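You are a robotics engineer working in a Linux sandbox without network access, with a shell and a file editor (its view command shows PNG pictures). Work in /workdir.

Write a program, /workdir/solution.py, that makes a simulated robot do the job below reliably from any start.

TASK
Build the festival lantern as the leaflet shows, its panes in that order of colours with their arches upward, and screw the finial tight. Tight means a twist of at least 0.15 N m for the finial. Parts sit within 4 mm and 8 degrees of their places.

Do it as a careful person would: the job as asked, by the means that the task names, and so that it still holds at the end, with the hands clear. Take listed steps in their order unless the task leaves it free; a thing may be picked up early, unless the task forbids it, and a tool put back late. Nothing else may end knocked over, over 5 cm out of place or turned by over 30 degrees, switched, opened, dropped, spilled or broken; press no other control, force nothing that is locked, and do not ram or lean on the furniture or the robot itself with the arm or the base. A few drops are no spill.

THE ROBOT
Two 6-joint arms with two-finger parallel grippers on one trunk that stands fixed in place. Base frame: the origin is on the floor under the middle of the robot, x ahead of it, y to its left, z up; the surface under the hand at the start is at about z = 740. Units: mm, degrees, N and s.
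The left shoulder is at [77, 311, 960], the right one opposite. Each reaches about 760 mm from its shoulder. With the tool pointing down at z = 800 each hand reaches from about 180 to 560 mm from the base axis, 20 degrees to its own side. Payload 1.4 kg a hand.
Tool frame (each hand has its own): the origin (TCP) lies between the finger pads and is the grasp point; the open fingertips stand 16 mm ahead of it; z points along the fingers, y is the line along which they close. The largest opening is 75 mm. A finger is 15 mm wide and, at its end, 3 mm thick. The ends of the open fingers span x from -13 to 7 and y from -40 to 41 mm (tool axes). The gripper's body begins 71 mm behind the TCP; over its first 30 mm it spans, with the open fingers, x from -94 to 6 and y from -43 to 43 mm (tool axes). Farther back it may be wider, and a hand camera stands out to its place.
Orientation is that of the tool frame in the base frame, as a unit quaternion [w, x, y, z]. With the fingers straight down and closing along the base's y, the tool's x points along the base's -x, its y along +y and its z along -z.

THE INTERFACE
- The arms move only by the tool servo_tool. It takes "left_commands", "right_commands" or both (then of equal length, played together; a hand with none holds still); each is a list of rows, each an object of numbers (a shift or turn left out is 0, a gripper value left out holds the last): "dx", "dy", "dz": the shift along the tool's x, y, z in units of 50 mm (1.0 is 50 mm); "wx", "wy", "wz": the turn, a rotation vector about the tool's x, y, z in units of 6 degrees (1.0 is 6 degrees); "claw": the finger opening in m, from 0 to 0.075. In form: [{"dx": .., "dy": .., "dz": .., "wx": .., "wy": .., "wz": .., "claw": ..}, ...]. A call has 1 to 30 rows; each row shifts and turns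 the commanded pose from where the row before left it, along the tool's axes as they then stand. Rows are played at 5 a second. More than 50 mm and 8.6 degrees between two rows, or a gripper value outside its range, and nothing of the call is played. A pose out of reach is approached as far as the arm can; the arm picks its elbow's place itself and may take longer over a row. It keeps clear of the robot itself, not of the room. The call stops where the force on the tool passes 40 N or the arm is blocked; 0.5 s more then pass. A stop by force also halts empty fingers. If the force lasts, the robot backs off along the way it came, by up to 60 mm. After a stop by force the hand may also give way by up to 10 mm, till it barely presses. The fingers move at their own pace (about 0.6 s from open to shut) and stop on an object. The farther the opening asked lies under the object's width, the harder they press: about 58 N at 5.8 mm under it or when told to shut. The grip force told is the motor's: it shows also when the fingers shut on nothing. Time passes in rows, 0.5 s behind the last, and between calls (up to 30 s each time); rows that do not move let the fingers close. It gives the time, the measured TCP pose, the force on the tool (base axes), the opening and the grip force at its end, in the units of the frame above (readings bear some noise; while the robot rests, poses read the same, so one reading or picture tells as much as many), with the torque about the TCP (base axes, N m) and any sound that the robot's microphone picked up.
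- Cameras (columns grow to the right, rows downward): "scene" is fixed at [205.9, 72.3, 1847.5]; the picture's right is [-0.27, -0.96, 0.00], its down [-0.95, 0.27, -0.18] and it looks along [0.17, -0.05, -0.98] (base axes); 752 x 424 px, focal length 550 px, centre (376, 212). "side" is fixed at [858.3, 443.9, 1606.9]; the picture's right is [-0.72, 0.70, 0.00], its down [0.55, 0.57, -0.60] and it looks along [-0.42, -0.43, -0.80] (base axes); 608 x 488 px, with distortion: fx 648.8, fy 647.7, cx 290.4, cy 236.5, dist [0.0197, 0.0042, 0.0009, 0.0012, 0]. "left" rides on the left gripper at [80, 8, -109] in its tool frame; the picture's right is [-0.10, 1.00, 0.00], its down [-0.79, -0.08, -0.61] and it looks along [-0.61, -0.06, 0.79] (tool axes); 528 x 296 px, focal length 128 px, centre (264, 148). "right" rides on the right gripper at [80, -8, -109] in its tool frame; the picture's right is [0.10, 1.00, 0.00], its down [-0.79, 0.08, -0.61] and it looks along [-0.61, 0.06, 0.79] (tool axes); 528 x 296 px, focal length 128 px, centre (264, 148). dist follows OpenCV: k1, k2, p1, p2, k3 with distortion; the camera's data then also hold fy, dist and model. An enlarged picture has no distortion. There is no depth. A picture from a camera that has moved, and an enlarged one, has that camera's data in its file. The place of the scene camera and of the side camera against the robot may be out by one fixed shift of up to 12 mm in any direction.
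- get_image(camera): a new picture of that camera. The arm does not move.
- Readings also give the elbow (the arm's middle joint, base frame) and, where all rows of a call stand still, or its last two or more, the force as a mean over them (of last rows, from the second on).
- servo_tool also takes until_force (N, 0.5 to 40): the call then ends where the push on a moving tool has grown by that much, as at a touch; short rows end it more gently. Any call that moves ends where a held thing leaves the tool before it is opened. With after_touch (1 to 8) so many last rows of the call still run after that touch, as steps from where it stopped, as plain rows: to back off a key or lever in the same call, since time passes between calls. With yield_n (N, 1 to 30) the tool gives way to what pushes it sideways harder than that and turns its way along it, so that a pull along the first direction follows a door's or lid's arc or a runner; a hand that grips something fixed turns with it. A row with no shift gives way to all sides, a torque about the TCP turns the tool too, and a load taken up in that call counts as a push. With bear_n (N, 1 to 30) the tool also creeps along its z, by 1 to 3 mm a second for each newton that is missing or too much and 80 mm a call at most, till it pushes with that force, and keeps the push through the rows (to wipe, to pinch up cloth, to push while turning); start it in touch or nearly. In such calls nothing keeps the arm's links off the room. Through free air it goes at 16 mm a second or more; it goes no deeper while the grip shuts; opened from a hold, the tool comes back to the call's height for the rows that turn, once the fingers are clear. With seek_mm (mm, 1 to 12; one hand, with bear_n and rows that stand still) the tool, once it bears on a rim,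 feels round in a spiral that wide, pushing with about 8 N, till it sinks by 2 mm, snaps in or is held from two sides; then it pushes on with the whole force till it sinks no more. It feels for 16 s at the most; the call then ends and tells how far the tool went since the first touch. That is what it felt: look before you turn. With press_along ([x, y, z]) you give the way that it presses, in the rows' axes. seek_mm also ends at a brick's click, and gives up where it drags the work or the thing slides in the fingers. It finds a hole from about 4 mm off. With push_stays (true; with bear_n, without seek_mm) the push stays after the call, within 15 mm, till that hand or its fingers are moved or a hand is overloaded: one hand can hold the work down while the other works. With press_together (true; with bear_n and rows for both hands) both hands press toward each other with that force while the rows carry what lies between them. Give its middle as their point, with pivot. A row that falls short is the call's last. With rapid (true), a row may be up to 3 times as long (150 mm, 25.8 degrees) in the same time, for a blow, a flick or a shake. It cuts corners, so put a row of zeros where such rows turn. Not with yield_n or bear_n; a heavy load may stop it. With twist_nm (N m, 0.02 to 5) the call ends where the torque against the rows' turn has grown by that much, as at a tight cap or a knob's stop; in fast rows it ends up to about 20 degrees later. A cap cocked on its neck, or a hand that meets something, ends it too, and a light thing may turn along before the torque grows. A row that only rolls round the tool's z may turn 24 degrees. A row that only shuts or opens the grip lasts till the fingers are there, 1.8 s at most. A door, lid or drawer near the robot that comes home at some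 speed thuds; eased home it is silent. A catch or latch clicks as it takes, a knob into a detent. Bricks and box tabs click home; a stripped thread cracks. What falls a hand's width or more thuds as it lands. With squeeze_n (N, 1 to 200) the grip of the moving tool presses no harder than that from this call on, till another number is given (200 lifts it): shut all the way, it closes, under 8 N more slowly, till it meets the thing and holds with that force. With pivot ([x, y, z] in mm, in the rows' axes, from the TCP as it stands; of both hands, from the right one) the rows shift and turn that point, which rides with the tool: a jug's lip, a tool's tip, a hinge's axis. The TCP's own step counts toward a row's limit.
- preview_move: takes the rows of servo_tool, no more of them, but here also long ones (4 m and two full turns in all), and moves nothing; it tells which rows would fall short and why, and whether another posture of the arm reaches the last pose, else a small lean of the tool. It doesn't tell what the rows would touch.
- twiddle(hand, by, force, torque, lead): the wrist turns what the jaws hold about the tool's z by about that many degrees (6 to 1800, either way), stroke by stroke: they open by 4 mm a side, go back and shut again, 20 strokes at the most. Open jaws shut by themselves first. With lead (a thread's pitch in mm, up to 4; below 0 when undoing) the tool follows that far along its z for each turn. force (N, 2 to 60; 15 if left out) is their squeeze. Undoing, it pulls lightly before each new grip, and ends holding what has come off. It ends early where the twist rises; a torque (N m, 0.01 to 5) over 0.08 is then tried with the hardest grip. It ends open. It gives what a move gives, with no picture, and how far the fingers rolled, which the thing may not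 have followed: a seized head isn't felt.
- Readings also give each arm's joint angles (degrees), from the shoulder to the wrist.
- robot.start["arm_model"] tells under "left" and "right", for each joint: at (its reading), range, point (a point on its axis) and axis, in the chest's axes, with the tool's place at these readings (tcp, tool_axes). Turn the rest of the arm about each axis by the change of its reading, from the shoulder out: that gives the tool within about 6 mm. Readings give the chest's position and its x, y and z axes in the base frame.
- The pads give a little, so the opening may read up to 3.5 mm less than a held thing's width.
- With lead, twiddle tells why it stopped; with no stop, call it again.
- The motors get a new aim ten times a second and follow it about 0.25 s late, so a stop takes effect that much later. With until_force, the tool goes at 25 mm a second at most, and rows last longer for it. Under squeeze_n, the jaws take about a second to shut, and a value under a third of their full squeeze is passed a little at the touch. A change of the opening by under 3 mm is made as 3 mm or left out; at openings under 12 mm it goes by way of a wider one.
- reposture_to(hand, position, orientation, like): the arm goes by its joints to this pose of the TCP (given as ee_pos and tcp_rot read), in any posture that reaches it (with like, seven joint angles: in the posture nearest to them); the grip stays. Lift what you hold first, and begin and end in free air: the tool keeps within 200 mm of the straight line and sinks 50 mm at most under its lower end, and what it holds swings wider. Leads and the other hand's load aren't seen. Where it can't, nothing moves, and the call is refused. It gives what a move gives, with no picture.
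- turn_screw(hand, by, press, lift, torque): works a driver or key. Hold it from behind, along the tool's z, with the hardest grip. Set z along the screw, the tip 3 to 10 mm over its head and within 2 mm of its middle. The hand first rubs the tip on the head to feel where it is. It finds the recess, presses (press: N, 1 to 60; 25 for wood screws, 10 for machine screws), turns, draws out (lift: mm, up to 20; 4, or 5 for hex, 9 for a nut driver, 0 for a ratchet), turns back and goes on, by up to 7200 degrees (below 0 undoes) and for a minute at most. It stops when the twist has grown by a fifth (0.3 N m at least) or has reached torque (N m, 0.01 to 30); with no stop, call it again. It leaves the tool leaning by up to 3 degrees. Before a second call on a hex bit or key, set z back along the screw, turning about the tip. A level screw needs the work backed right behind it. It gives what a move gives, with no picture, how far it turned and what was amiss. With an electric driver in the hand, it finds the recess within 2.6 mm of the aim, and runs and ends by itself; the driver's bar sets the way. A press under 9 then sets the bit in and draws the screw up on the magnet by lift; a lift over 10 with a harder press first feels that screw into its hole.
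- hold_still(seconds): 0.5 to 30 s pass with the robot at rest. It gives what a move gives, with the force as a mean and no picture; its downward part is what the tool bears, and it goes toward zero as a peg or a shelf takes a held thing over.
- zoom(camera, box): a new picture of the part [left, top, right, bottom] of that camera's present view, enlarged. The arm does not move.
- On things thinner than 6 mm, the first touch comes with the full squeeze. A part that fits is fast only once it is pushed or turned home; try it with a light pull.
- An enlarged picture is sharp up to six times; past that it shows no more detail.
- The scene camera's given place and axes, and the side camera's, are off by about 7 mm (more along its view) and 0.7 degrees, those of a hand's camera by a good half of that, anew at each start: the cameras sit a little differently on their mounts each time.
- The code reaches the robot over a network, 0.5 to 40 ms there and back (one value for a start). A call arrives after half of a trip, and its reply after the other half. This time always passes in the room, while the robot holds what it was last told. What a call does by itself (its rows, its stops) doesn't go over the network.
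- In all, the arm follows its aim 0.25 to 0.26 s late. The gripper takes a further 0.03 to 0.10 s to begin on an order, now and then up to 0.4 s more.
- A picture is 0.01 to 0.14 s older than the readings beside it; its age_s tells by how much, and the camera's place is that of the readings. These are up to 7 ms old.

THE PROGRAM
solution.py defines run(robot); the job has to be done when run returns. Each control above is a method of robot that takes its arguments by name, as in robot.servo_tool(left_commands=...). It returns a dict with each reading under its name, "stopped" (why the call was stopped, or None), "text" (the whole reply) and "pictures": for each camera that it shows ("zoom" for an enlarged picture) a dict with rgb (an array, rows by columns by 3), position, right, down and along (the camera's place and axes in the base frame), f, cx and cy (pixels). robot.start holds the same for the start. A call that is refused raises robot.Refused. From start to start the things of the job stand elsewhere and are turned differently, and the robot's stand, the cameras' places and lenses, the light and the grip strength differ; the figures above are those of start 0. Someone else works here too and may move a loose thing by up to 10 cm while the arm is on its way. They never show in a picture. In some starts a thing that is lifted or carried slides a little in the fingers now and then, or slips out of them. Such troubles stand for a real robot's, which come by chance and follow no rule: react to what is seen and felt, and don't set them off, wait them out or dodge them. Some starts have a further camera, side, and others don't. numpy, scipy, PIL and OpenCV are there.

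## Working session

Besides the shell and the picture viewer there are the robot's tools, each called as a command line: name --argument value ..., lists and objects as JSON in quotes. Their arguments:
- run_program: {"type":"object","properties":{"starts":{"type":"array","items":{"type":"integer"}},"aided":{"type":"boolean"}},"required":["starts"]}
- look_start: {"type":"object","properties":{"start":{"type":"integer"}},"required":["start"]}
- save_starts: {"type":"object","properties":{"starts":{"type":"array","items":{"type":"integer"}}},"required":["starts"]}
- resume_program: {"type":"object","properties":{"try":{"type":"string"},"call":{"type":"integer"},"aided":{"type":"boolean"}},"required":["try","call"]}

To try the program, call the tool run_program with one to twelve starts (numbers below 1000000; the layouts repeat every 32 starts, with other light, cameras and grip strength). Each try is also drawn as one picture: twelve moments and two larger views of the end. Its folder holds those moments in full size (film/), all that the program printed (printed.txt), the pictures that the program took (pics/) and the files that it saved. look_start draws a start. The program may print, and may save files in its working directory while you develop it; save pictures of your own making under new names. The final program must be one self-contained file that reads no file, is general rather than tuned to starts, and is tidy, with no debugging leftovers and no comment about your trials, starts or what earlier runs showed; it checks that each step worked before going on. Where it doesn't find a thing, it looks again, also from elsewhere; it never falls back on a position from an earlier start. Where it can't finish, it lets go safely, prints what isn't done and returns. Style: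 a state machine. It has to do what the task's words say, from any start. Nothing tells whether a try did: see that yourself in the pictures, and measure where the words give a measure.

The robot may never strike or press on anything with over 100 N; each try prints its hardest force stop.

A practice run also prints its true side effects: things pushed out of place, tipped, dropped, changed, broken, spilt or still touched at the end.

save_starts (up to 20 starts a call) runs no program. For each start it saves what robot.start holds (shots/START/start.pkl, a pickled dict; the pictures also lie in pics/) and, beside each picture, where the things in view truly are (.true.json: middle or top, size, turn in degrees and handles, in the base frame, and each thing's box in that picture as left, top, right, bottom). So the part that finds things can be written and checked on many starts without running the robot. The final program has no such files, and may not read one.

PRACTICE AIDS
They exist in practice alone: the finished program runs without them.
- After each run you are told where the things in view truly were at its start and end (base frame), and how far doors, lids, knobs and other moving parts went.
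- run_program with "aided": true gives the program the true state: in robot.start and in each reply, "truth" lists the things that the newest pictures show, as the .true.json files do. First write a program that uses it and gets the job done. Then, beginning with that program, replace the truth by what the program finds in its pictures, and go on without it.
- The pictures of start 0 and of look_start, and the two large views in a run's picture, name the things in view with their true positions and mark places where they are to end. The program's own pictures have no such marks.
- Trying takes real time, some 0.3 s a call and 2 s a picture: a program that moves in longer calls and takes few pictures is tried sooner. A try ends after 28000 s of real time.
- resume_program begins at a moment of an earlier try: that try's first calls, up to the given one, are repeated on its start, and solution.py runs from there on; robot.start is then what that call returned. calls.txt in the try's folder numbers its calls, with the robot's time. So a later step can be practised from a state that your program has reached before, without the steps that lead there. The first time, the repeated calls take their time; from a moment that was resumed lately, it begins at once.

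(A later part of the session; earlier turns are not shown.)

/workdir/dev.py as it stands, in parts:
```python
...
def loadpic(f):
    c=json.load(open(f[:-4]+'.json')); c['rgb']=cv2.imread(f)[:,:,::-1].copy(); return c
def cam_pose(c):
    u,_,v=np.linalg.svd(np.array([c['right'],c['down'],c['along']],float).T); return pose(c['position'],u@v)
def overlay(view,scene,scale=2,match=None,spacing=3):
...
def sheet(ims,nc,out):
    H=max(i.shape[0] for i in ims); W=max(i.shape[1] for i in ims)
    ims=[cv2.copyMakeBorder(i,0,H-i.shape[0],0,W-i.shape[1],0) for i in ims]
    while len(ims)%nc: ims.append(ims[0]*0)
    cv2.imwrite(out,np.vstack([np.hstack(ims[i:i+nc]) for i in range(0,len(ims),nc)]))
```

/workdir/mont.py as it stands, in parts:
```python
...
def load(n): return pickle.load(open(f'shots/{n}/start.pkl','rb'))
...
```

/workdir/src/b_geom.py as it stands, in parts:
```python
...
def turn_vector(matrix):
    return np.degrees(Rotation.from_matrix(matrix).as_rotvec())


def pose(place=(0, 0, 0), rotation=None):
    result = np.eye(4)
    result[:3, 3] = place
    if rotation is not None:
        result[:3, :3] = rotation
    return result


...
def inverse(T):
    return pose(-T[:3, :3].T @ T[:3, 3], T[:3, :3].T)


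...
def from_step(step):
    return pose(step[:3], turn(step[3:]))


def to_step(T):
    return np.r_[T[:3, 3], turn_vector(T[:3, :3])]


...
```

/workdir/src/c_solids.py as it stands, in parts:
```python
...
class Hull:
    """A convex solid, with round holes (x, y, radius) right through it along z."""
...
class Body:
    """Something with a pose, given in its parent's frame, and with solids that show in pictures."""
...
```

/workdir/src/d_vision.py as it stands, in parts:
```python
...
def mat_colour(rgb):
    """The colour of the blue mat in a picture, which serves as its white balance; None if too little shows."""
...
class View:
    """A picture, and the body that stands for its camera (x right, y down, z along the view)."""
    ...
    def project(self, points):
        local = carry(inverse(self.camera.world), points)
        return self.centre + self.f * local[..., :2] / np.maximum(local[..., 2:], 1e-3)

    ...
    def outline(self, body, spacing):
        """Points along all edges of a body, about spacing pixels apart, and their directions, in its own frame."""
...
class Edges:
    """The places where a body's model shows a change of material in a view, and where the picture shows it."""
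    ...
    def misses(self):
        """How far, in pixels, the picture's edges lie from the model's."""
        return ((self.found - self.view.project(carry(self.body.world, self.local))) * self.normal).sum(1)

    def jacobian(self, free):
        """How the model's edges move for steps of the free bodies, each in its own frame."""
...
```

View /workdir/v/a.png

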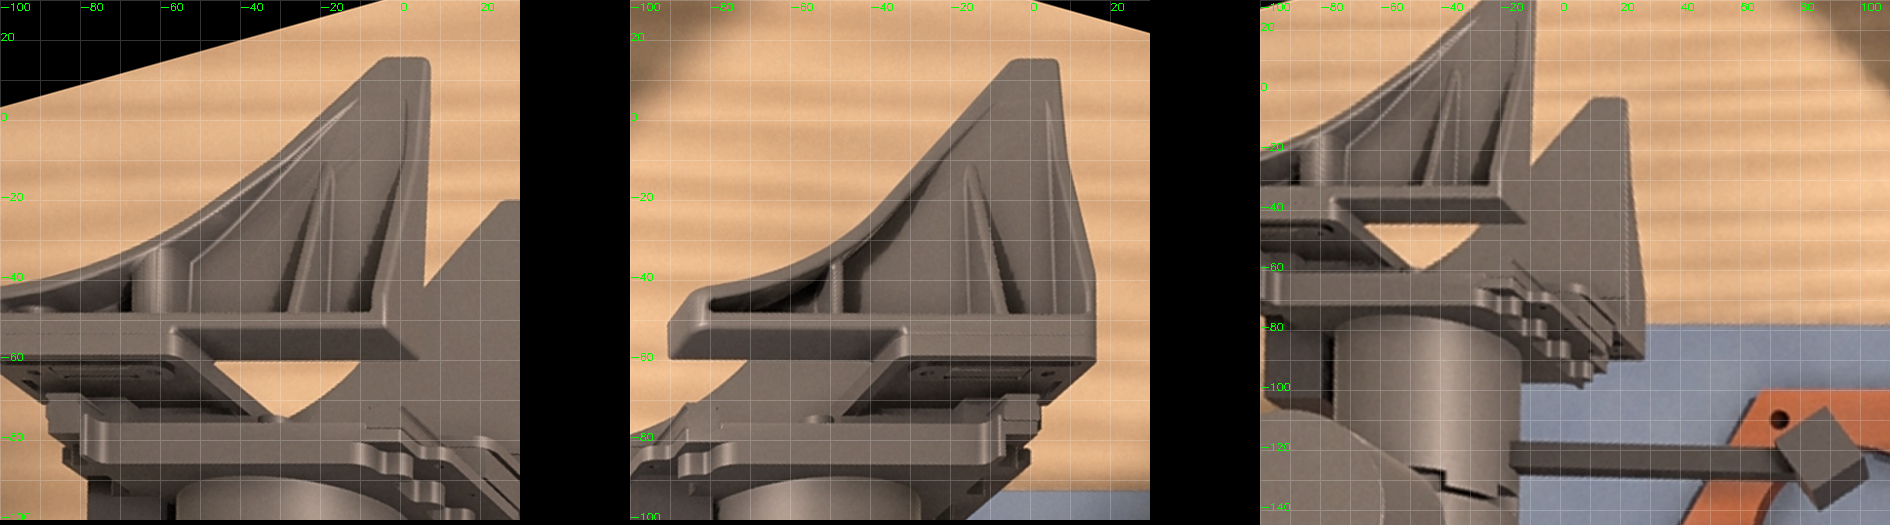

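run_program --starts '[0,1,2,3,4,5]'

```text
start 0: the program ran to its end; ended at 24 s after 22 calls; force stops 0; side effects: none; picture: runs/005_start0/film.png
truly, at the start (base frame, mm): lantern pillar middle [365.0, 115.0, 802.0], turned -90.0 degrees; lantern pane middle [365.0, 242.0, 792.0], turned -90.0 degrees; lantern pillar middle [440.0, 115.0, 802.0], turned -90.0 degrees; lantern pane middle [440.0, 322.0, 792.0], turned -90.0 degrees; lantern pillar middle [515.0, 115.0, 802.0], turned -90.0 degrees; lantern pane middle [440.0, 242.0, 792.0], turned -90.0 degrees; lantern pillar middle [365.0, 170.0, 802.0], turned -90.0 degrees; lantern pane middle [515.0, 322.0, 792.0], turned -90.0 degrees; lantern pillar middle [440.0, 170.0, 802.0], turned -90.0 degrees; lantern pane middle [515.0, 242.0, 792.0], turned -90.0 degrees; lantern pillar middle [515.0, 170.0, 802.0], turned -90.0 degrees; lantern pane middle [365.0, 322.0, 792.0], turned -90.0 degrees; candle holder middle [579.0, 41.0, 757.0], turned 87.0 degrees; battery candle middle [244.0, -191.0, 766.0], turned -164.0 degrees; roof ring middle [480.0, -230.0, 755.0], turned -90.0 degrees; lantern dome middle [413.0, -434.0, 794.0], turned 62.0 degrees
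truly, at the end (base frame, mm): lantern pillar middle [365.0, 115.0, 802.0], turned -90.0 degrees; lantern pane middle [365.0, 242.0, 792.0], turned -90.0 degrees; lantern pillar middle [440.0, 115.0, 802.0], turned -90.0 degrees; lantern pane middle [440.0, 322.0, 792.0], turned -90.0 degrees; lantern pillar middle [515.0, 115.0, 802.0], turned -90.0 degrees; lantern pane middle [440.0, 242.0, 792.0], turned -90.0 degrees; lantern pillar middle [365.0, 170.0, 802.0], turned -90.0 degrees; lantern pane middle [515.0, 322.0, 792.0], turned -90.0 degrees; lantern pillar middle [440.0, 170.0, 802.0], turned -90.0 degrees; lantern pane middle [515.0, 242.0, 792.0], turned -90.0 degrees; lantern pillar middle [515.0, 170.0, 802.0], turned -90.0 degrees; lantern pane middle [365.0, 322.0, 792.0], turned -90.0 degrees; candle holder middle [579.0, 41.0, 757.0], turned 87.0 degrees; battery candle middle [244.0, -191.0, 766.0], turned -164.0 degrees; roof ring middle [480.0, -230.0, 755.0], turned -90.0 degrees; lantern dome middle [413.0, -434.0, 794.0], turned 62.0 degrees
r t 3.2 cmd [ 500. -200. 1050.] err [-0.5 -0.3 -0.2] [ 0.32  0.19 -0.01] F [0.1, 0.5, 1.2] gap 75.0 0.0 q [19.7, -5.9, 0.0, 134.7, -33.3, 109.5, 2.1] 
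r t 4.7 cmd [ 500. -200. 1050.] err [-0.5 -0.5 -0.1] [0.25 0.11 0.07] F [-0.6, 0.8, -0.1] gap 75.0 0.0 q [19.7, -5.9, 0.0, 134.7, -33.3, 109.5, 2.1] 
r t 6.4 cmd [ 500. -200. 1050.] err [-0.5 -0.4  0. ] [ 0.32  0.19 -0.01] F [-1.0, -0.2, 0.3] gap 40.0 0.0 q [19.7, -5.9, 0.0, 134.7, -33.3, 109.6, 2.1] 
r t 8.1 cmd [ 500. -200. 1050.] err [-0.7 -0.1 -0.1] [ 0.25 -0.22  0.07] F [0.6, -0.2, 0.0] gap 15.1 0.0 q [19.7, -5.9, 0.0, 135.1, -34.1, 109.6, 2.0] 
r t 9.9 cmd [ 500. -200. 1050.] err [-0.8  0.2  0. ] [ 0.01 -0.06  0.16] F [-0.3, 0.5, -0.1] gap 0.0 44.8 q [19.8, -5.9, 0.0, 135.0, -33.9, 109.6, 1.7] 
r t 11.8 cmd [ 500. -200. 1050.] err [-0.7 -0.2  0. ] [ 0.01 -0.06  0.16] F [-0.3, -0.1, 0.6] gap 75.0 0.0 q [19.7, -5.9, 0.0, 135.0, -33.9, 109.5, 1.7] 
l t 14.9 cmd [ 480.  330. 1050.] err [ 0.9 -0.2  0.1] [ 0.24 -0.06 -0.09] F [-0.4, 0.2, 1.4] gap 75.0 0.1 q [-6.6, -14.0, 0.0, 141.5, -32.4, 83.3, -0.8] 
l t 16.4 cmd [ 480.  330. 1050.] err [ 0.8 -0.3 -0.1] [ 0.32  0.11 -0.18] F [-0.6, 0.1, -0.1] gap 75.0 0.1 q [-6.6, -14.0, 0.0, 141.5, -32.3, 83.3, -0.9] 
l t 18.1 cmd [ 480.  330. 1050.] err [ 0.8 -0.2  0. ] [ 0.23  0.11 -0.25] F [0.8, -0.9, 0.1] gap 40.0 0.0 q [-6.6, -14.1, 0.0, 141.5, -32.3, 83.2, -0.9] 
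l t 19.9 cmd [ 480.  330. 1050.] err [ 0.8 -0.2  0. ] [ 0.23  0.11 -0.25] F [-0.3, 0.0, -0.2] gap 15.1 0.1 q [-6.6, -14.1, 0.0, 141.5, -32.3, 83.2, -0.9] 
l t 21.6 cmd [ 480.  330. 1050.] err [ 0.8 -0.1  0. ] [ 0.23  0.11 -0.25] F [-0.2, -0.3, 0.0] gap 0.0 44.5 q [-6.7, -14.1, 0.0, 141.5, -32.3, 83.2, -0.9] 
l t 23.5 cmd [ 480.  330. 1050.] err [ 0.7  0.3 -0.1] [ 0.24  0.11 -0.09] F [-0.9, 0.0, -0.1] gap 75.0 0.1 q [-6.7, -14.1, 0.0, 141.5, -32.3, 83.2, -0.9]

start 1: the program ran to its end; ended at 24 s after 22 calls; force stops 0; side effects: none; picture: runs/005_start1/film.png
truly, at the start (base frame, mm): lantern pillar middle [365.0, 165.0, 802.0], turned -90.0 degrees; lantern pane middle [365.0, 292.0, 792.0], turned -90.0 degrees; lantern pillar middle [440.0, 165.0, 802.0], turned -90.0 degrees; lantern pane middle [440.0, 372.0, 792.0], turned -90.0 degrees; lantern pillar middle [515.0, 165.0, 802.0], turned -90.0 degrees; lantern pane middle [440.0, 292.0, 792.0], turned -90.0 degrees; lantern pillar middle [365.0, 220.0, 802.0], turned -90.0 degrees; lantern pane middle [515.0, 372.0, 792.0], turned -90.0 degrees; lantern pillar middle [440.0, 220.0, 802.0], turned -90.0 degrees; lantern pane middle [515.0, 292.0, 792.0], turned -90.0 degrees; lantern pillar middle [515.0, 220.0, 802.0], turned -90.0 degrees; lantern pane middle [365.0, 372.0, 792.0], turned -90.0 degrees; candle holder middle [267.0, -12.0, 757.0], turned 91.0 degrees; battery candle middle [245.0, -304.0, 770.0], turned -90.0 degrees; roof ring middle [519.0, -204.0, 755.0], turned 5.0 degrees; lantern dome middle [474.0, -363.0, 794.0], turned -86.0 degrees
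truly, at the end (base frame, mm): lantern pillar middle [365.0, 165.0, 802.0], turned -90.0 degrees; lantern pane middle [365.0, 292.0, 792.0], turned -90.0 degrees; lantern pillar middle [440.0, 165.0, 802.0], turned -90.0 degrees; lantern pane middle [440.0, 372.0, 792.0], turned -90.0 degrees; lantern pillar middle [515.0, 165.0, 802.0], turned -90.0 degrees; lantern pane middle [440.0, 292.0, 792.0], turned -90.0 degrees; lantern pillar middle [365.0, 220.0, 802.0], turned -90.0 degrees; lantern pane middle [515.0, 372.0, 792.0], turned -90.0 degrees; lantern pillar middle [440.0, 220.0, 802.0], turned -90.0 degrees; lantern pane middle [515.0, 292.0, 792.0], turned -90.0 degrees; lantern pillar middle [515.0, 220.0, 802.0], turned -90.0 degrees; lantern pane middle [365.0, 372.0, 792.0], turned -90.0 degrees; candle holder middle [267.0, -12.0, 757.0], turned 91.0 degrees; battery candle middle [245.0, -304.0, 770.0], turned -90.0 degrees; roof ring middle [519.0, -204.0, 755.0], turned 5.0 degrees; lantern dome middle [474.0, -363.0, 794.0], turned -86.0 degrees
r t 3.2 cmd [ 500. -200. 1050.] err [-0.2 -0.1  0.1] [ 0.24 -0.06 -0.09] F [0.3, -0.7, 1.2] gap 75.2 0.0 q [19.8, -5.8, 0.0, 134.7, -33.5, 109.7, 2.1] 
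r t 4.7 cmd [ 500. -200. 1050.] err [-0.3 -0.3 -0.1] [ 0.24  0.11 -0.09] F [0.3, 0.6, 0.2] gap 75.2 0.0 q [19.8, -5.8, 0.0, 134.7, -33.5, 109.8, 2.1] 
r t 6.4 cmd [ 500. -200. 1050.] err [-0.5 -0.2 -0.2] [ 0.08 -0.22 -0.08] F [-0.4, 0.5, 0.1] gap 40.0 0.1 q [19.8, -5.8, 0.0, 135.0, -34.0, 109.8, 1.8] 
r t 8.1 cmd [ 500. -200. 1050.] err [ 0.   0.6 -0.4] [ 0.08 -0.06 -0.08] F [-1.5, 0.0, -0.4] gap 15.2 0.1 q [19.9, -5.6, 0.0, 134.9, -34.0, 109.8, 1.8] 
r t 9.8 cmd [ 500. -200. 1050.] err [ 0.   0.5 -0.4] [ 0.   -0.06  0.  ] F [0.1, 0.2, 0.0] gap 0.0 42.9 q [19.9, -5.7, 0.0, 134.9, -34.0, 109.8, 1.8] 
r t 11.8 cmd [ 500. -200. 1050.] err [ 0.   0.3 -0.4] [ 0.   -0.06  0.  ] F [-0.2, -0.5, -1.2] gap 74.8 0.0 q [19.8, -5.7, 0.0, 134.9, -34.0, 109.8, 1.8] 
l t 15.2 cmd [ 480.  330. 1050.] err [-0.2 -1.   0.4] [ 0.08 -0.06 -0.08] F [-0.6, -0.5, -0.2] gap 75.2 0.1 q [-6.5, -14.3, 0.0, 141.6, -32.2, 83.5, -0.6] 
l t 16.7 cmd [ 480.  330. 1050.] err [ 0.3 -0.7  0.7] [-0.01 -0.06 -0.16] F [0.0, -0.5, -1.4] gap 75.2 0.0 q [-6.5, -14.2, 0.0, 141.4, -32.2, 83.5, -0.6] 
l t 18.4 cmd [ 480.  330. 1050.] err [ 0.2 -0.7  0.7] [ 0.08 -0.06 -0.08] F [0.0, 0.6, -0.7] gap 40.0 0.0 q [-6.5, -14.2, 0.0, 141.5, -32.2, 83.5, -0.6] 
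l t 20.1 cmd [ 480.  330. 1050.] err [ 0.2 -0.8  0.7] [ 0.08 -0.06 -0.08] F [-0.2, 0.3, -0.1] gap 15.2 0.1 q [-6.5, -14.2, 0.0, 141.5, -32.2, 83.5, -0.6] 
l t 21.9 cmd [ 480.  330. 1050.] err [ 0.2 -0.8  0.7] [ 0.08 -0.06 -0.08] F [0.7, 0.0, -0.2] gap 0.0 42.7 q [-6.5, -14.2, 0.0, 141.5, -32.2, 83.5, -0.6] 
l t 23.8 cmd [ 480.  330. 1050.] err [ 0.2 -1.1  0.7] [ 0.08 -0.06 -0.08] F [-0.6, 0.7, 0.5] gap 75.2 0.0 q [-6.4, -14.2, 0.0, 141.5, -32.2, 83.5, -0.6]

start 2: the program ran to its end; ended at 25 s after 22 calls; force stops 0; side effects: none; picture: runs/005_start2/film.png
truly, at the start (base frame, mm): lantern pillar middle [365.0, 65.0, 802.0], turned -90.0 degrees; lantern pane middle [365.0, 192.0, 792.0], turned -90.0 degrees; lantern pillar middle [440.0, 65.0, 802.0], turned -90.0 degrees; lantern pane middle [440.0, 272.0, 792.0], turned -90.0 degrees; lantern pillar middle [515.0, 65.0, 802.0], turned -90.0 degrees; lantern pane middle [440.0, 192.0, 792.0], turned -90.0 degrees; lantern pillar middle [365.0, 120.0, 802.0], turned -90.0 degrees; lantern pane middle [515.0, 272.0, 792.0], turned -90.0 degrees; lantern pillar middle [440.0, 120.0, 802.0], turned -90.0 degrees; lantern pane middle [515.0, 192.0, 792.0], turned -90.0 degrees; lantern pillar middle [515.0, 120.0, 802.0], turned -90.0 degrees; lantern pane middle [365.0, 272.0, 792.0], turned -90.0 degrees; candle holder middle [329.0, -5.0, 757.0], turned 96.0 degrees; battery candle middle [245.0, -17.0, 770.0], turned -35.0 degrees; roof ring middle [455.0, -347.0, 755.0], turned -90.0 degrees; lantern dome middle [481.0, -522.0, 790.0], turned 107.0 degrees
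truly, at the end (base frame, mm): lantern pillar middle [365.0, 65.0, 802.0], turned -90.0 degrees; lantern pane middle [365.0, 192.0, 792.0], turned -90.0 degrees; lantern pillar middle [440.0, 65.0, 802.0], turned -90.0 degrees; lantern pane middle [440.0, 272.0, 792.0], turned -90.0 degrees; lantern pillar middle [515.0, 65.0, 802.0], turned -90.0 degrees; lantern pane middle [440.0, 192.0, 792.0], turned -90.0 degrees; lantern pillar middle [365.0, 120.0, 802.0], turned -90.0 degrees; lantern pane middle [515.0, 272.0, 792.0], turned -90.0 degrees; lantern pillar middle [440.0, 120.0, 802.0], turned -90.0 degrees; lantern pane middle [515.0, 192.0, 792.0], turned -90.0 degrees; lantern pillar middle [515.0, 120.0, 802.0], turned -90.0 degrees; lantern pane middle [365.0, 272.0, 792.0], turned -90.0 degrees; candle holder middle [329.0, -5.0, 757.0], turned 96.0 degrees; battery candle middle [245.0, -17.0, 770.0], turned -35.0 degrees; roof ring middle [455.0, -347.0, 755.0], turned -90.0 degrees; lantern dome middle [481.0, -522.0, 790.0], turned 107.0 degrees
r t 3.4 cmd [ 500. -200. 1050.] err [-1.6  0.1 -0.4] [-0.08 -0.06 -0.08] F [1.0, -0.6, 1.1] gap 75.0 0.0 q [20.0, -5.9, 0.0, 135.1, -33.9, 110.0, 1.7] 
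r t 4.9 cmd [ 500. -200. 1050.] err [-1.6  0.1  0.1] [-0.01 -0.22 -0.16] F [-0.3, -0.3, 0.0] gap 75.0 0.0 q [20.0, -6.0, 0.0, 135.2, -34.1, 110.0, 1.8] 
r t 6.7 cmd [ 500. -200. 1050.] err [-1.6  0.1  0.1] [ 0.08 -0.22 -0.08] F [-0.6, 0.0, -0.2] gap 40.0 0.1 q [20.0, -6.0, 0.0, 135.2, -34.1, 109.9, 1.8] 
r t 8.4 cmd [ 500. -200. 1050.] err [-1.6  0.3  0.1] [ 0.08 -0.22 -0.08] F [-0.5, 0.1, -0.6] gap 15.1 0.0 q [20.0, -6.0, 0.0, 135.2, -34.1, 109.9, 1.8] 
r t 10.2 cmd [ 500. -200. 1050.] err [-1.6  0.3  0.1] [ 0.   -0.22  0.  ] F [0.7, -0.3, 0.1] gap 0.0 39.7 q [20.0, -6.0, 0.0, 135.2, -34.1, 109.9, 1.8] 
r t 12.5 cmd [ 500. -200. 1050.] err [-1.5  0.2  0.1] [ 0.   -0.22  0.  ] F [-0.2, 0.3, 0.0] gap 75.0 0.0 q [19.9, -6.0, 0.0, 135.2, -34.1, 109.9, 1.8] 
l t 15.7 cmd [ 480.  330. 1050.] err [-1.5 -0.8  0.6] [ 0.14 -0.06 -0.49] F [0.5, 0.5, 0.5] gap 75.0 0.0 q [-6.8, -14.7, 0.0, 141.8, -32.1, 82.8, -0.8] 
l t 17.2 cmd [ 480.  330. 1050.] err [-2.3 -0.8 -0.2] [ 0.14 -0.06 -0.49] F [0.0, -0.4, 1.3] gap 75.0 0.0 q [-6.7, -14.8, 0.0, 142.0, -32.2, 82.9, -0.8] 
l t 19.1 cmd [ 480.  330. 1050.] err [-2.2 -0.3 -0.2] [ 0.24 -0.06 -0.09] F [0.1, 0.6, 0.3] gap 40.0 0.0 q [-6.6, -14.8, 0.0, 142.0, -32.2, 83.3, -0.8] 
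l t 20.9 cmd [ 480.  330. 1050.] err [-2.3 -0.3 -0.2] [ 0.24 -0.06 -0.09] F [0.4, -0.1, 0.1] gap 15.1 0.0 q [-6.7, -14.8, 0.0, 142.0, -32.2, 83.3, -0.8] 
l t 23.0 cmd [ 480.  330. 1050.] err [-2.4 -0.2 -0.3] [ 0.24 -0.06 -0.09] F [-0.6, 1.4, -0.1] gap 0.0 40.5 q [-6.7, -14.8, 0.0, 142.0, -32.2, 83.3, -0.8] 
l t 25.0 cmd [ 480.  330. 1050.] err [-2.4  0.2 -0.3] [ 0.24 -0.06 -0.09] F [-0.4, 0.6, 0.0] gap 74.5 0.0 q [-6.7, -14.8, 0.0, 142.0, -32.2, 83.3, -0.8]

start 3: the program ran to its end; ended at 24 s after 22 calls; force stops 0; side effects: none; picture: runs/005_start3/film.png
truly, at the start (base frame, mm): lantern pillar middle [465.0, 215.0, 802.0], turned -90.0 degrees; lantern pane middle [465.0, 342.0, 792.0], turned -90.0 degrees; lantern pillar middle [540.0, 215.0, 802.0], turned -90.0 degrees; lantern pane middle [540.0, 422.0, 792.0], turned -90.0 degrees; lantern pillar middle [615.0, 215.0, 802.0], turned -90.0 degrees; lantern pane middle [540.0, 342.0, 792.0], turned -90.0 degrees; lantern pillar middle [465.0, 270.0, 802.0], turned -90.0 degrees; lantern pane middle [615.0, 422.0, 792.0], turned -90.0 degrees; lantern pillar middle [540.0, 270.0, 802.0], turned -90.0 degrees; lantern pane middle [615.0, 342.0, 792.0], turned -90.0 degrees; lantern pillar middle [615.0, 270.0, 802.0], turned -90.0 degrees; lantern pane middle [465.0, 422.0, 792.0], turned -90.0 degrees; candle holder middle [434.0, 47.0, 757.0], turned 87.0 degrees; battery candle middle [351.0, -155.0, 771.0], turned 16.0 degrees; roof ring middle [517.0, -179.0, 755.0], turned -14.0 degrees; lantern dome middle [454.0, -382.0, 790.0], turned 48.0 degrees
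truly, at the end (base frame, mm): lantern pillar middle [465.0, 215.0, 802.0], turned -90.0 degrees; lantern pane middle [465.0, 342.0, 792.0], turned -90.0 degrees; lantern pillar middle [540.0, 215.0, 802.0], turned -90.0 degrees; lantern pane middle [540.0, 422.0, 792.0], turned -90.0 degrees; lantern pillar middle [615.0, 215.0, 802.0], turned -90.0 degrees; lantern pane middle [540.0, 342.0, 792.0], turned -90.0 degrees; lantern pillar middle [465.0, 270.0, 802.0], turned -90.0 degrees; lantern pane middle [615.0, 422.0, 792.0], turned -90.0 degrees; lantern pillar middle [540.0, 270.0, 802.0], turned -90.0 degrees; lantern pane middle [615.0, 342.0, 792.0], turned -90.0 degrees; lantern pillar middle [615.0, 270.0, 802.0], turned -90.0 degrees; lantern pane middle [465.0, 422.0, 792.0], turned -90.0 degrees; candle holder middle [434.0, 47.0, 757.0], turned 87.0 degrees; battery candle middle [351.0, -155.0, 771.0], turned 16.0 degrees; roof ring middle [517.0, -179.0, 755.0], turned -14.0 degrees; lantern dome middle [454.0, -382.0, 790.0], turned 48.0 degrees
r t 3.2 cmd [ 500. -200. 1050.] err [ 0.2 -0.1 -1.1] [ 0.15 -0.06 -0.33] F [-0.1, -0.7, 0.4] gap 75.0 0.2 q [19.8, -5.5, 0.0, 134.8, -34.2, 110.0, 1.9] 
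r t 4.7 cmd [ 500. -200. 1050.] err [ 0.2 -0.4 -1. ] [ 0.15 -0.06 -0.33] F [1.1, 0.0, -0.7] gap 75.0 0.1 q [19.8, -5.5, 0.0, 134.8, -34.2, 110.0, 1.9] 
r t 6.5 cmd [ 500. -200. 1050.] err [ 0.3 -0.6 -1.4] [ 0.16 -0.06 -0.01] F [1.1, 1.0, 0.9] gap 39.9 0.1 q [19.6, -5.5, 0.0, 134.9, -34.2, 109.4, 1.9] 
r t 8.2 cmd [ 500. -200. 1050.] err [ 0.3 -0.5 -1.5] [ 0.16 -0.06 -0.01] F [-0.1, -0.2, -0.4] gap 15.0 0.0 q [19.6, -5.5, 0.0, 134.9, -34.2, 109.5, 1.9] 
r t 10.0 cmd [ 500. -200. 1050.] err [ 0.2 -0.1 -1.6] [ 0.17 -0.06  0.15] F [0.1, -0.7, 0.5] gap 0.0 42.9 q [19.6, -5.5, 0.0, 134.9, -34.0, 109.5, 1.9] 
r t 12.0 cmd [ 500. -200. 1050.] err [ 0.4 -0.4 -1.2] [ 0.16  0.11 -0.01] F [0.2, 0.9, -0.4] gap 75.0 0.1 q [19.6, -5.6, 0.0, 134.7, -33.8, 109.4, 1.9] 
l t 15.2 cmd [ 480.  330. 1050.] err [-1.7 -1.8  1. ] [ 0.31 -0.06 -0.34] F [-1.3, -0.1, 0.5] gap 75.0 0.0 q [-6.4, -14.8, 0.0, 141.9, -32.3, 83.4, -0.9] 
l t 16.7 cmd [ 480.  330. 1050.] err [-1.1 -1.7 -0.4] [ 0.31 -0.06 -0.34] F [1.2, 0.4, 0.4] gap 75.0 0.0 q [-6.4, -14.5, 0.0, 141.9, -32.4, 83.3, -1.0] 
l t 18.5 cmd [ 480.  330. 1050.] err [-1.  -1.9  0. ] [ 0.41 -0.06  0.06] F [0.1, 1.1, 0.1] gap 39.9 0.0 q [-6.1, -14.6, 0.0, 141.8, -32.2, 84.0, -1.0] 
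l t 20.2 cmd [ 480.  330. 1050.] err [-1.1 -1.5 -0.1] [ 0.25 -0.22  0.07] F [0.1, -0.4, -0.5] gap 15.0 0.1 q [-6.2, -14.5, 0.0, 142.1, -32.7, 83.9, -0.7] 
l t 22.0 cmd [ 480.  330. 1050.] err [-1.1 -1.4 -0.1] [ 0.25 -0.22  0.07] F [0.0, -0.1, 0.5] gap 0.0 43.3 q [-6.2, -14.6, 0.0, 142.1, -32.7, 83.9, -0.7] 
l t 24.0 cmd [ 480.  330. 1050.] err [-0.9 -1.6 -0.1] [ 0.17 -0.22  0.15] F [-0.2, 0.3, 0.2] gap 74.7 0.0 q [-6.2, -14.5, 0.0, 142.0, -32.6, 84.0, -0.7]

start 4: the program ran to its end; ended at 24 s after 22 calls; force stops 0; side effects: none; picture: runs/005_start4/film.png
truly, at the start (base frame, mm): lantern pillar middle [365.0, 115.0, 802.0], turned -90.0 degrees; lantern pane middle [365.0, 242.0, 792.0], turned -90.0 degrees; lantern pillar middle [440.0, 115.0, 802.0], turned -90.0 degrees; lantern pane middle [440.0, 322.0, 792.0], turned -90.0 degrees; lantern pillar middle [515.0, 115.0, 802.0], turned -90.0 degrees; lantern pane middle [440.0, 242.0, 792.0], turned -90.0 degrees; lantern pillar middle [365.0, 170.0, 802.0], turned -90.0 degrees; lantern pane middle [515.0, 322.0, 792.0], turned -90.0 degrees; lantern pillar middle [440.0, 170.0, 802.0], turned -90.0 degrees; lantern pane middle [515.0, 242.0, 792.0], turned -90.0 degrees; lantern pillar middle [515.0, 170.0, 802.0], turned -90.0 degrees; lantern pane middle [365.0, 322.0, 792.0], turned -90.0 degrees; candle holder middle [339.0, 14.0, 757.0], turned 61.0 degrees; battery candle middle [344.0, -77.0, 775.0], turned 105.0 degrees; roof ring middle [520.0, -244.0, 755.0], turned 17.0 degrees; lantern dome middle [431.0, -427.0, 794.0], turned -45.0 degrees
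truly, at the end (base frame, mm): lantern pillar middle [365.0, 115.0, 802.0], turned -90.0 degrees; lantern pane middle [365.0, 242.0, 792.0], turned -90.0 degrees; lantern pillar middle [440.0, 115.0, 802.0], turned -90.0 degrees; lantern pane middle [440.0, 322.0, 792.0], turned -90.0 degrees; lantern pillar middle [515.0, 115.0, 802.0], turned -90.0 degrees; lantern pane middle [440.0, 242.0, 792.0], turned -90.0 degrees; lantern pillar middle [365.0, 170.0, 802.0], turned -90.0 degrees; lantern pane middle [515.0, 322.0, 792.0], turned -90.0 degrees; lantern pillar middle [440.0, 170.0, 802.0], turned -90.0 degrees; lantern pane middle [515.0, 242.0, 792.0], turned -90.0 degrees; lantern pillar middle [515.0, 170.0, 802.0], turned -90.0 degrees; lantern pane middle [365.0, 322.0, 792.0], turned -90.0 degrees; candle holder middle [339.0, 14.0, 757.0], turned 61.0 degrees; battery candle middle [344.0, -77.0, 775.0], turned 105.0 degrees; roof ring middle [520.0, -244.0, 755.0], turned 17.0 degrees; lantern dome middle [431.0, -427.0, 794.0], turned -45.0 degrees
r t 3.2 cmd [ 500. -200. 1050.] err [-0.3 -0.5 -2. ] [-0.01 -0.06 -0.16] F [-0.2, 0.5, 0.5] gap 74.9 0.0 q [19.8, -5.5, 0.0, 135.0, -34.2, 109.8, 1.8] 
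r t 4.7 cmd [ 500. -200. 1050.] err [-0.3 -0.6 -2.1] [ 0.08 -0.06 -0.08] F [0.5, -0.3, 1.5] gap 74.9 0.1 q [19.8, -5.5, 0.0, 135.0, -34.2, 109.8, 1.9] 
r t 6.4 cmd [ 500. -200. 1050.] err [-0.4 -0.5 -1.9] [ 0.07 -0.06 -0.25] F [0.6, 0.1, 0.1] gap 40.0 0.0 q [19.8, -5.6, 0.0, 135.0, -34.1, 109.9, 1.9] 
r t 8.2 cmd [ 500. -200. 1050.] err [-0.5 -0.2 -3.1] [ 0.08  0.11 -0.08] F [0.1, -1.0, 0.0] gap 15.0 0.0 q [19.8, -5.5, 0.0, 135.1, -34.2, 109.9, 1.9] 
r t 9.9 cmd [ 500. -200. 1050.] err [-0.5 -0.1 -2.9] [-0.01  0.11 -0.16] F [-0.2, 0.0, 0.5] gap 0.0 40.6 q [19.8, -5.5, 0.0, 135.1, -34.2, 109.9, 1.9] 
r t 11.8 cmd [ 500. -200. 1050.] err [-0.4 -0.4 -2.9] [-0.01  0.11 -0.16] F [0.1, 0.1, 0.2] gap 74.6 0.1 q [19.8, -5.5, 0.0, 135.1, -34.2, 109.9, 1.9] 
l t 15.0 cmd [ 480.  330. 1050.] err [1.7 1.  1.9] [ 0.08  0.27 -0.08] F [0.4, -0.3, 1.4] gap 74.9 0.1 q [-6.8, -14.0, 0.0, 140.7, -31.3, 83.1, -0.7] 
l t 16.5 cmd [ 480.  330. 1050.] err [1.6 0.9 1.7] [ 0.07  0.43 -0.25] F [-0.8, 0.7, 1.3] gap 74.9 0.1 q [-6.8, -14.0, 0.0, 140.7, -31.3, 83.0, -0.7] 
l t 18.2 cmd [ 480.  330. 1050.] err [1.4 1.1 1.7] [ 0.08 -0.06 -0.08] F [0.1, 0.2, 0.4] gap 40.0 0.2 q [-6.9, -14.0, 0.0, 141.1, -32.1, 83.0, -0.7] 
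l t 20.0 cmd [ 480.  330. 1050.] err [2.  1.2 0.9] [ 0.08 -0.06 -0.08] F [-0.6, 0.3, 0.9] gap 15.0 0.1 q [-6.9, -13.8, 0.0, 141.0, -32.2, 83.0, -0.7] 
l t 21.7 cmd [ 480.  330. 1050.] err [2.  1.3 0.9] [ 0.08 -0.06 -0.08] F [0.7, -0.7, 0.0] gap 0.0 41.3 q [-6.9, -13.8, 0.0, 141.0, -32.1, 83.0, -0.7] 
l t 23.8 cmd [ 480.  330. 1050.] err [2.1 0.8 1. ] [ 0.07 -0.06 -0.25] F [0.3, 0.6, -0.4] gap 74.9 0.1 q [-6.8, -13.8, 0.0, 141.0, -32.1, 83.1, -0.7]

start 5: the program ran to its end; ended at 24 s after 22 calls; force stops 0; side effects: none; picture: runs/005_start5/film.png
truly, at the start (base frame, mm): lantern pillar middle [365.0, 165.0, 802.0], turned -90.0 degrees; lantern pane middle [365.0, 292.0, 792.0], turned -90.0 degrees; lantern pillar middle [440.0, 165.0, 802.0], turned -90.0 degrees; lantern pane middle [440.0, 372.0, 792.0], turned -90.0 degrees; lantern pillar middle [515.0, 165.0, 802.0], turned -90.0 degrees; lantern pane middle [440.0, 292.0, 792.0], turned -90.0 degrees; lantern pillar middle [365.0, 220.0, 802.0], turned -90.0 degrees; lantern pane middle [515.0, 372.0, 792.0], turned -90.0 degrees; lantern pillar middle [440.0, 220.0, 802.0], turned -90.0 degrees; lantern pane middle [515.0, 292.0, 792.0], turned -90.0 degrees; lantern pillar middle [515.0, 220.0, 802.0], turned -90.0 degrees; lantern pane middle [365.0, 372.0, 792.0], turned -90.0 degrees; candle holder middle [267.0, 27.0, 757.0], turned 140.0 degrees; battery candle middle [440.0, -426.0, 766.0], turned -103.0 degrees; roof ring middle [331.0, -213.0, 755.0], turned 163.0 degrees; lantern dome middle [524.0, -290.0, 794.0], turned -109.0 degrees
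truly, at the end (base frame, mm): lantern pillar middle [365.0, 165.0, 802.0], turned -90.0 degrees; lantern pane middle [365.0, 292.0, 792.0], turned -90.0 degrees; lantern pillar middle [440.0, 165.0, 802.0], turned -90.0 degrees; lantern pane middle [440.0, 372.0, 792.0], turned -90.0 degrees; lantern pillar middle [515.0, 165.0, 802.0], turned -90.0 degrees; lantern pane middle [440.0, 292.0, 792.0], turned -90.0 degrees; lantern pillar middle [365.0, 220.0, 802.0], turned -90.0 degrees; lantern pane middle [515.0, 372.0, 792.0], turned -90.0 degrees; lantern pillar middle [440.0, 220.0, 802.0], turned -90.0 degrees; lantern pane middle [515.0, 292.0, 792.0], turned -90.0 degrees; lantern pillar middle [515.0, 220.0, 802.0], turned -90.0 degrees; lantern pane middle [365.0, 372.0, 792.0], turned -90.0 degrees; candle holder middle [267.0, 27.0, 757.0], turned 140.0 degrees; battery candle middle [440.0, -426.0, 766.0], turned -103.0 degrees; roof ring middle [331.0, -213.0, 755.0], turned 163.0 degrees; lantern dome middle [524.0, -290.0, 794.0], turned -109.0 degrees
r t 3.2 cmd [ 500. -200. 1050.] err [-0.9 -0.1  1.4] [ 0.15 -0.06 -0.17] F [0.0, -0.3, 1.4] gap 75.0 0.0 q [19.9, -5.9, 0.0, 134.6, -33.4, 110.0, 2.0] 
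r t 4.7 cmd [ 500. -200. 1050.] err [-1.   0.   1.4] [ 0.15 -0.06 -0.33] F [-0.2, -0.2, 1.3] gap 75.0 0.1 q [19.9, -5.9, 0.0, 134.6, -33.4, 110.1, 2.0] 
r t 6.5 cmd [ 500. -200. 1050.] err [-0.7  0.   0.9] [ 0.15  0.03 -0.33] F [0.0, 0.1, 0.4] gap 40.0 0.1 q [19.9, -5.9, 0.0, 134.7, -33.4, 110.0, 2.0] 
r t 8.2 cmd [ 500. -200. 1050.] err [-0.7  0.   1.1] [ 0.15 -0.06 -0.17] F [-0.8, -0.2, 0.2] gap 15.0 0.1 q [19.9, -6.0, 0.0, 134.7, -33.4, 110.0, 2.0] 
r t 10.0 cmd [ 500. -200. 1050.] err [-0.8 -0.1  0.5] [ 0.15 -0.06 -0.33] F [0.2, -0.3, 0.9] gap 0.0 40.3 q [19.9, -5.9, 0.0, 134.8, -33.5, 110.0, 2.0] 
r t 12.0 cmd [ 500. -200. 1050.] err [-0.8 -0.1  0.8] [ 0.15 -0.06 -0.17] F [1.0, 0.5, -0.7] gap 75.0 0.1 q [19.9, -5.9, 0.0, 134.8, -33.5, 110.0, 2.0] 
l t 15.2 cmd [ 480.  330. 1050.] err [-0.2 -0.6 -0.2] [ 0.32  0.27 -0.18] F [-0.5, 0.0, 1.2] gap 75.0 0.0 q [-6.6, -14.3, 0.0, 141.4, -31.8, 83.3, -0.9] 
l t 16.7 cmd [ 480.  330. 1050.] err [-0.2 -0.6 -0.2] [ 0.31  0.27 -0.34] F [-0.7, -0.5, -0.4] gap 75.0 0.1 q [-6.6, -14.3, 0.0, 141.4, -31.8, 83.2, -0.9] 
l t 18.5 cmd [ 480.  330. 1050.] err [ 0.2 -0.2 -0.7] [ 0.09 -0.06  0.24] F [-0.4, 0.1, -0.5] gap 40.0 0.0 q [-6.4, -14.1, 0.0, 141.7, -32.6, 83.8, -0.6] 
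l t 20.2 cmd [ 480.  330. 1050.] err [ 0.2 -0.1 -0.7] [ 0.09 -0.06  0.24] F [0.1, 0.0, -0.9] gap 15.0 0.1 q [-6.4, -14.1, 0.0, 141.7, -32.6, 83.8, -0.6] 
l t 22.0 cmd [ 480.  330. 1050.] err [ 0.2 -0.1 -0.7] [ 0.09 -0.06  0.24] F [0.7, 0.1, 0.3] gap 0.0 39.8 q [-6.4, -14.1, 0.0, 141.7, -32.6, 83.8, -0.6] 
l t 24.0 cmd [ 480.  330. 1050.] err [ 0.2 -0.4 -0.7] [ 0.09 -0.06  0.24] F [0.1, 0.6, 0.6] gap 74.8 0.1 q [-6.3, -14.1, 0.0, 141.7, -32.6, 83.9, -0.6]
```

```bash
cd /workdir; ls runs
```

```text
002_start0
003_start0
004_start0
005_start0
005_start1
005_start2
005_start3
005_start4
005_start5
```

```bash
cd /workdir
P=runs/005_start0/pics; F=($(ls $P/*zoom.png)); python3 - <<EOF
import cv2,numpy as np,glob
fs=sorted(glob.glob('$P/*zoom.png'))
ims=[cv2.convertScaleAbs(cv2.imread(f),alpha=1.5) for f in (fs[0],fs[2],fs[3],fs[4],fs[6],fs[7])]
cv2.imwrite('v/a.png',np.vstack([np.hstack(ims[:3]),np.hstack(ims[3:])]))
EOF
```

```text
(no output)
```

View /workdir/v/a.png

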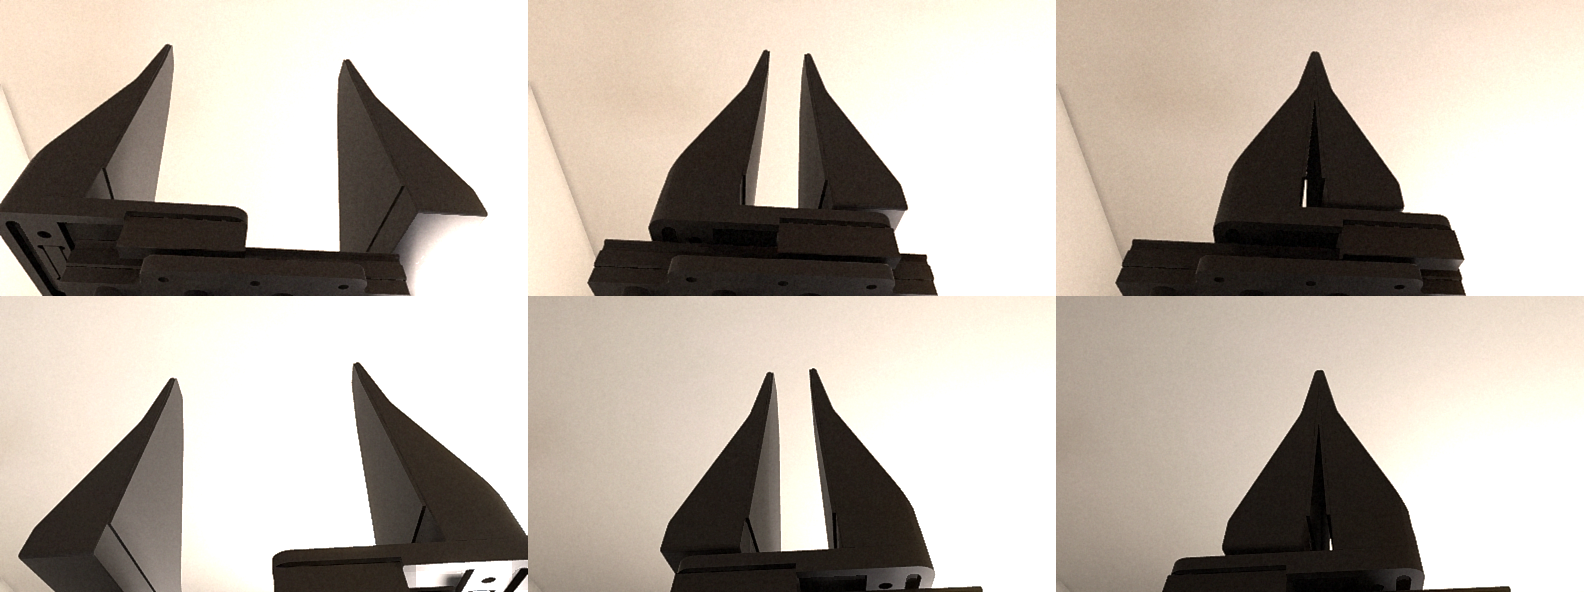

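```bash
cd /workdir && cat > fingfit.py <<'EOF'
from bundle import *
def q2R(q): return Rotation.from_quat([q[1],q[2],q[3],q[0]]).as_matrix()
F=dict(xa=-5,t0=1.5,z1=-10,xc=-28,xd=7,t1=6,i1=0,z2=-42,xe=-62,xf=7,t2=27,i2=1.5,i0=0,zt=14.5,xt=5,t1b=6,t2b=24)
def fk(F,gap):
    g=type('g',(),F); S=[]
    for s in (1,-1):
        def sec(z,xa,xb,i,t,tb=None): return [(xa,s*(gap/2+i),z),(xb,s*(gap/2+i),z),(xa,s*(gap/2+(tb or t)),z),(xb,s*(gap/2+t),z)]
        a=sec(16,g.xa,g.xt,g.i0,g.t0)+[(6.3,s*(gap/2+g.i0),g.zt)]; b=sec(g.z1,g.xc,g.xd,g.i1,g.t1); c=sec(g.z2,g.xe,g.xf,g.i2,g.t2)
        S+=[Hull(a+b,'finger'),Hull(b+c,'finger')]
    return S
data=[]; mounts={}
for n in range(6):
    d=f'runs/005_start{n}/'; L=pickle.load(open(d+'log.pkl','rb')); fs=sorted(glob.glob(d+'pics/*zoom.png')); k=0; st=pickle.load(open(f'shots/{n}/start.pkl','rb'))
    for l in L:
        if l[0]=='servo_tool': r=l[2]
        if l[0]=='zoom':
            h=l[1]['camera']; p=loadpic(fs[k]); k+=1
            M=inverse(pose(r[h+'_ee_pos'],q2R(r[h+'_tcp_rot'])))@cam_pose(p)
            if (n,h) not in mounts: mounts[n,h]=Body('m',T=M.copy()); mounts[n,h].M0=M
            data.append((View(p,mounts[n,h],mat_colour(st['pictures'][h]['rgb'])),r[h+'_finger_gap']))
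names=[n for n in F if n not in ('t1b','t2b','i0')]; F0=dict(F); free=list(mounts.values())
for it,srch in enumerate([24,16,10,7,5,4,4,4]):
    N=len(names)+6*len(free); H=np.zeros((N,N)); g=np.zeros(N)
    for k,n in enumerate(names): s=3 if it>1 else .01; H[k,k]=1/s**2; g[k]=(F0[n]-F[n])/s**2
    for k,b in enumerate(free):
        i=len(names)+6*k; w=1/np.array([2.5]*3+[.25]*3)**2; H[i:i+6,i:i+6]+=np.diag(w); g[i:i+6]-=w*to_step(inverse(b.M0)@b.T)
    tot=good=0
    for v,gap in data:
        b=Body('f',fk(F,gap)); blocker=Body('x',[Hull(box((-95,-75,-100),(8,75,-40)),'finger')])
        e=Edges(v,b,[b,blocker],srch,3.); r=e.misses(); J=np.zeros((len(r),N)); J[:,len(names):]=e.jacobian(free); p0=v.project(e.local); l0=v.outline(b,3.)[0]
        for k,n in enumerate(names):
            loc=v.outline(Body('',fk({**F,n:F[n]+1e-4},gap)),3.)[0]
            if len(loc)==len(l0) and np.abs(loc-l0).max()<.01: J[:,k]=((v.project(loc[e.index])-p0)*e.normal).sum(1)/1e-4
        w=e.weight/(1+(r/(srch*.4))**2)**2*np.where(e.local[:,2]>-12,1,.3); H+=J.T@(J*w[:,None]); g+=J.T@(w*r); tot+=len(r); good+=(e.weight*(abs(r)<1)).sum()
    C=np.linalg.inv(H); d=C@g
    for k,n in enumerate(names): F[n]+=d[k]
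    for k,b in enumerate(free): b.T=b.T@from_step(d[len(names)+6*k:][:6])
    print(it,tot,good/tot)
print(' '.join(f'{n}={F[n]:.2f}({C[k,k]**.5:.2f})' for k,n in enumerate(names)))
for k,b in mounts.items(): print(k,b.T[:3,3]-b.M0[:3,3],turn_vector(b.T[:3,:3]@b.M0[:3,:3].T))
print(b.M0, mounts[0,'right'].M0)
sheet([overlay(v,[Body('f',fk(F,gap))],1.5,spacing=3) for v,gap in (data[0],data[3],data[12],data[14])],2,'v/a.png')
EOF
python3 fingfit.py
```

```text
Traceback (most recent call last):
  File "/workdir/fingfit.py", line 30, in <module>
    e=Edges(v,b,[b,blocker],srch,3.); r=e.misses(); J=np.zeros((len(r),N)); J[:,len(names):]=e.jacobian(free); p0=v.project(e.local); l0=v.outline(b,3.)[0]
  File "core", line 382, in __init__
  File "core", line 389, in search
TypeError: unsupported operand type(s) for -: 'float' and 'NoneType'
```

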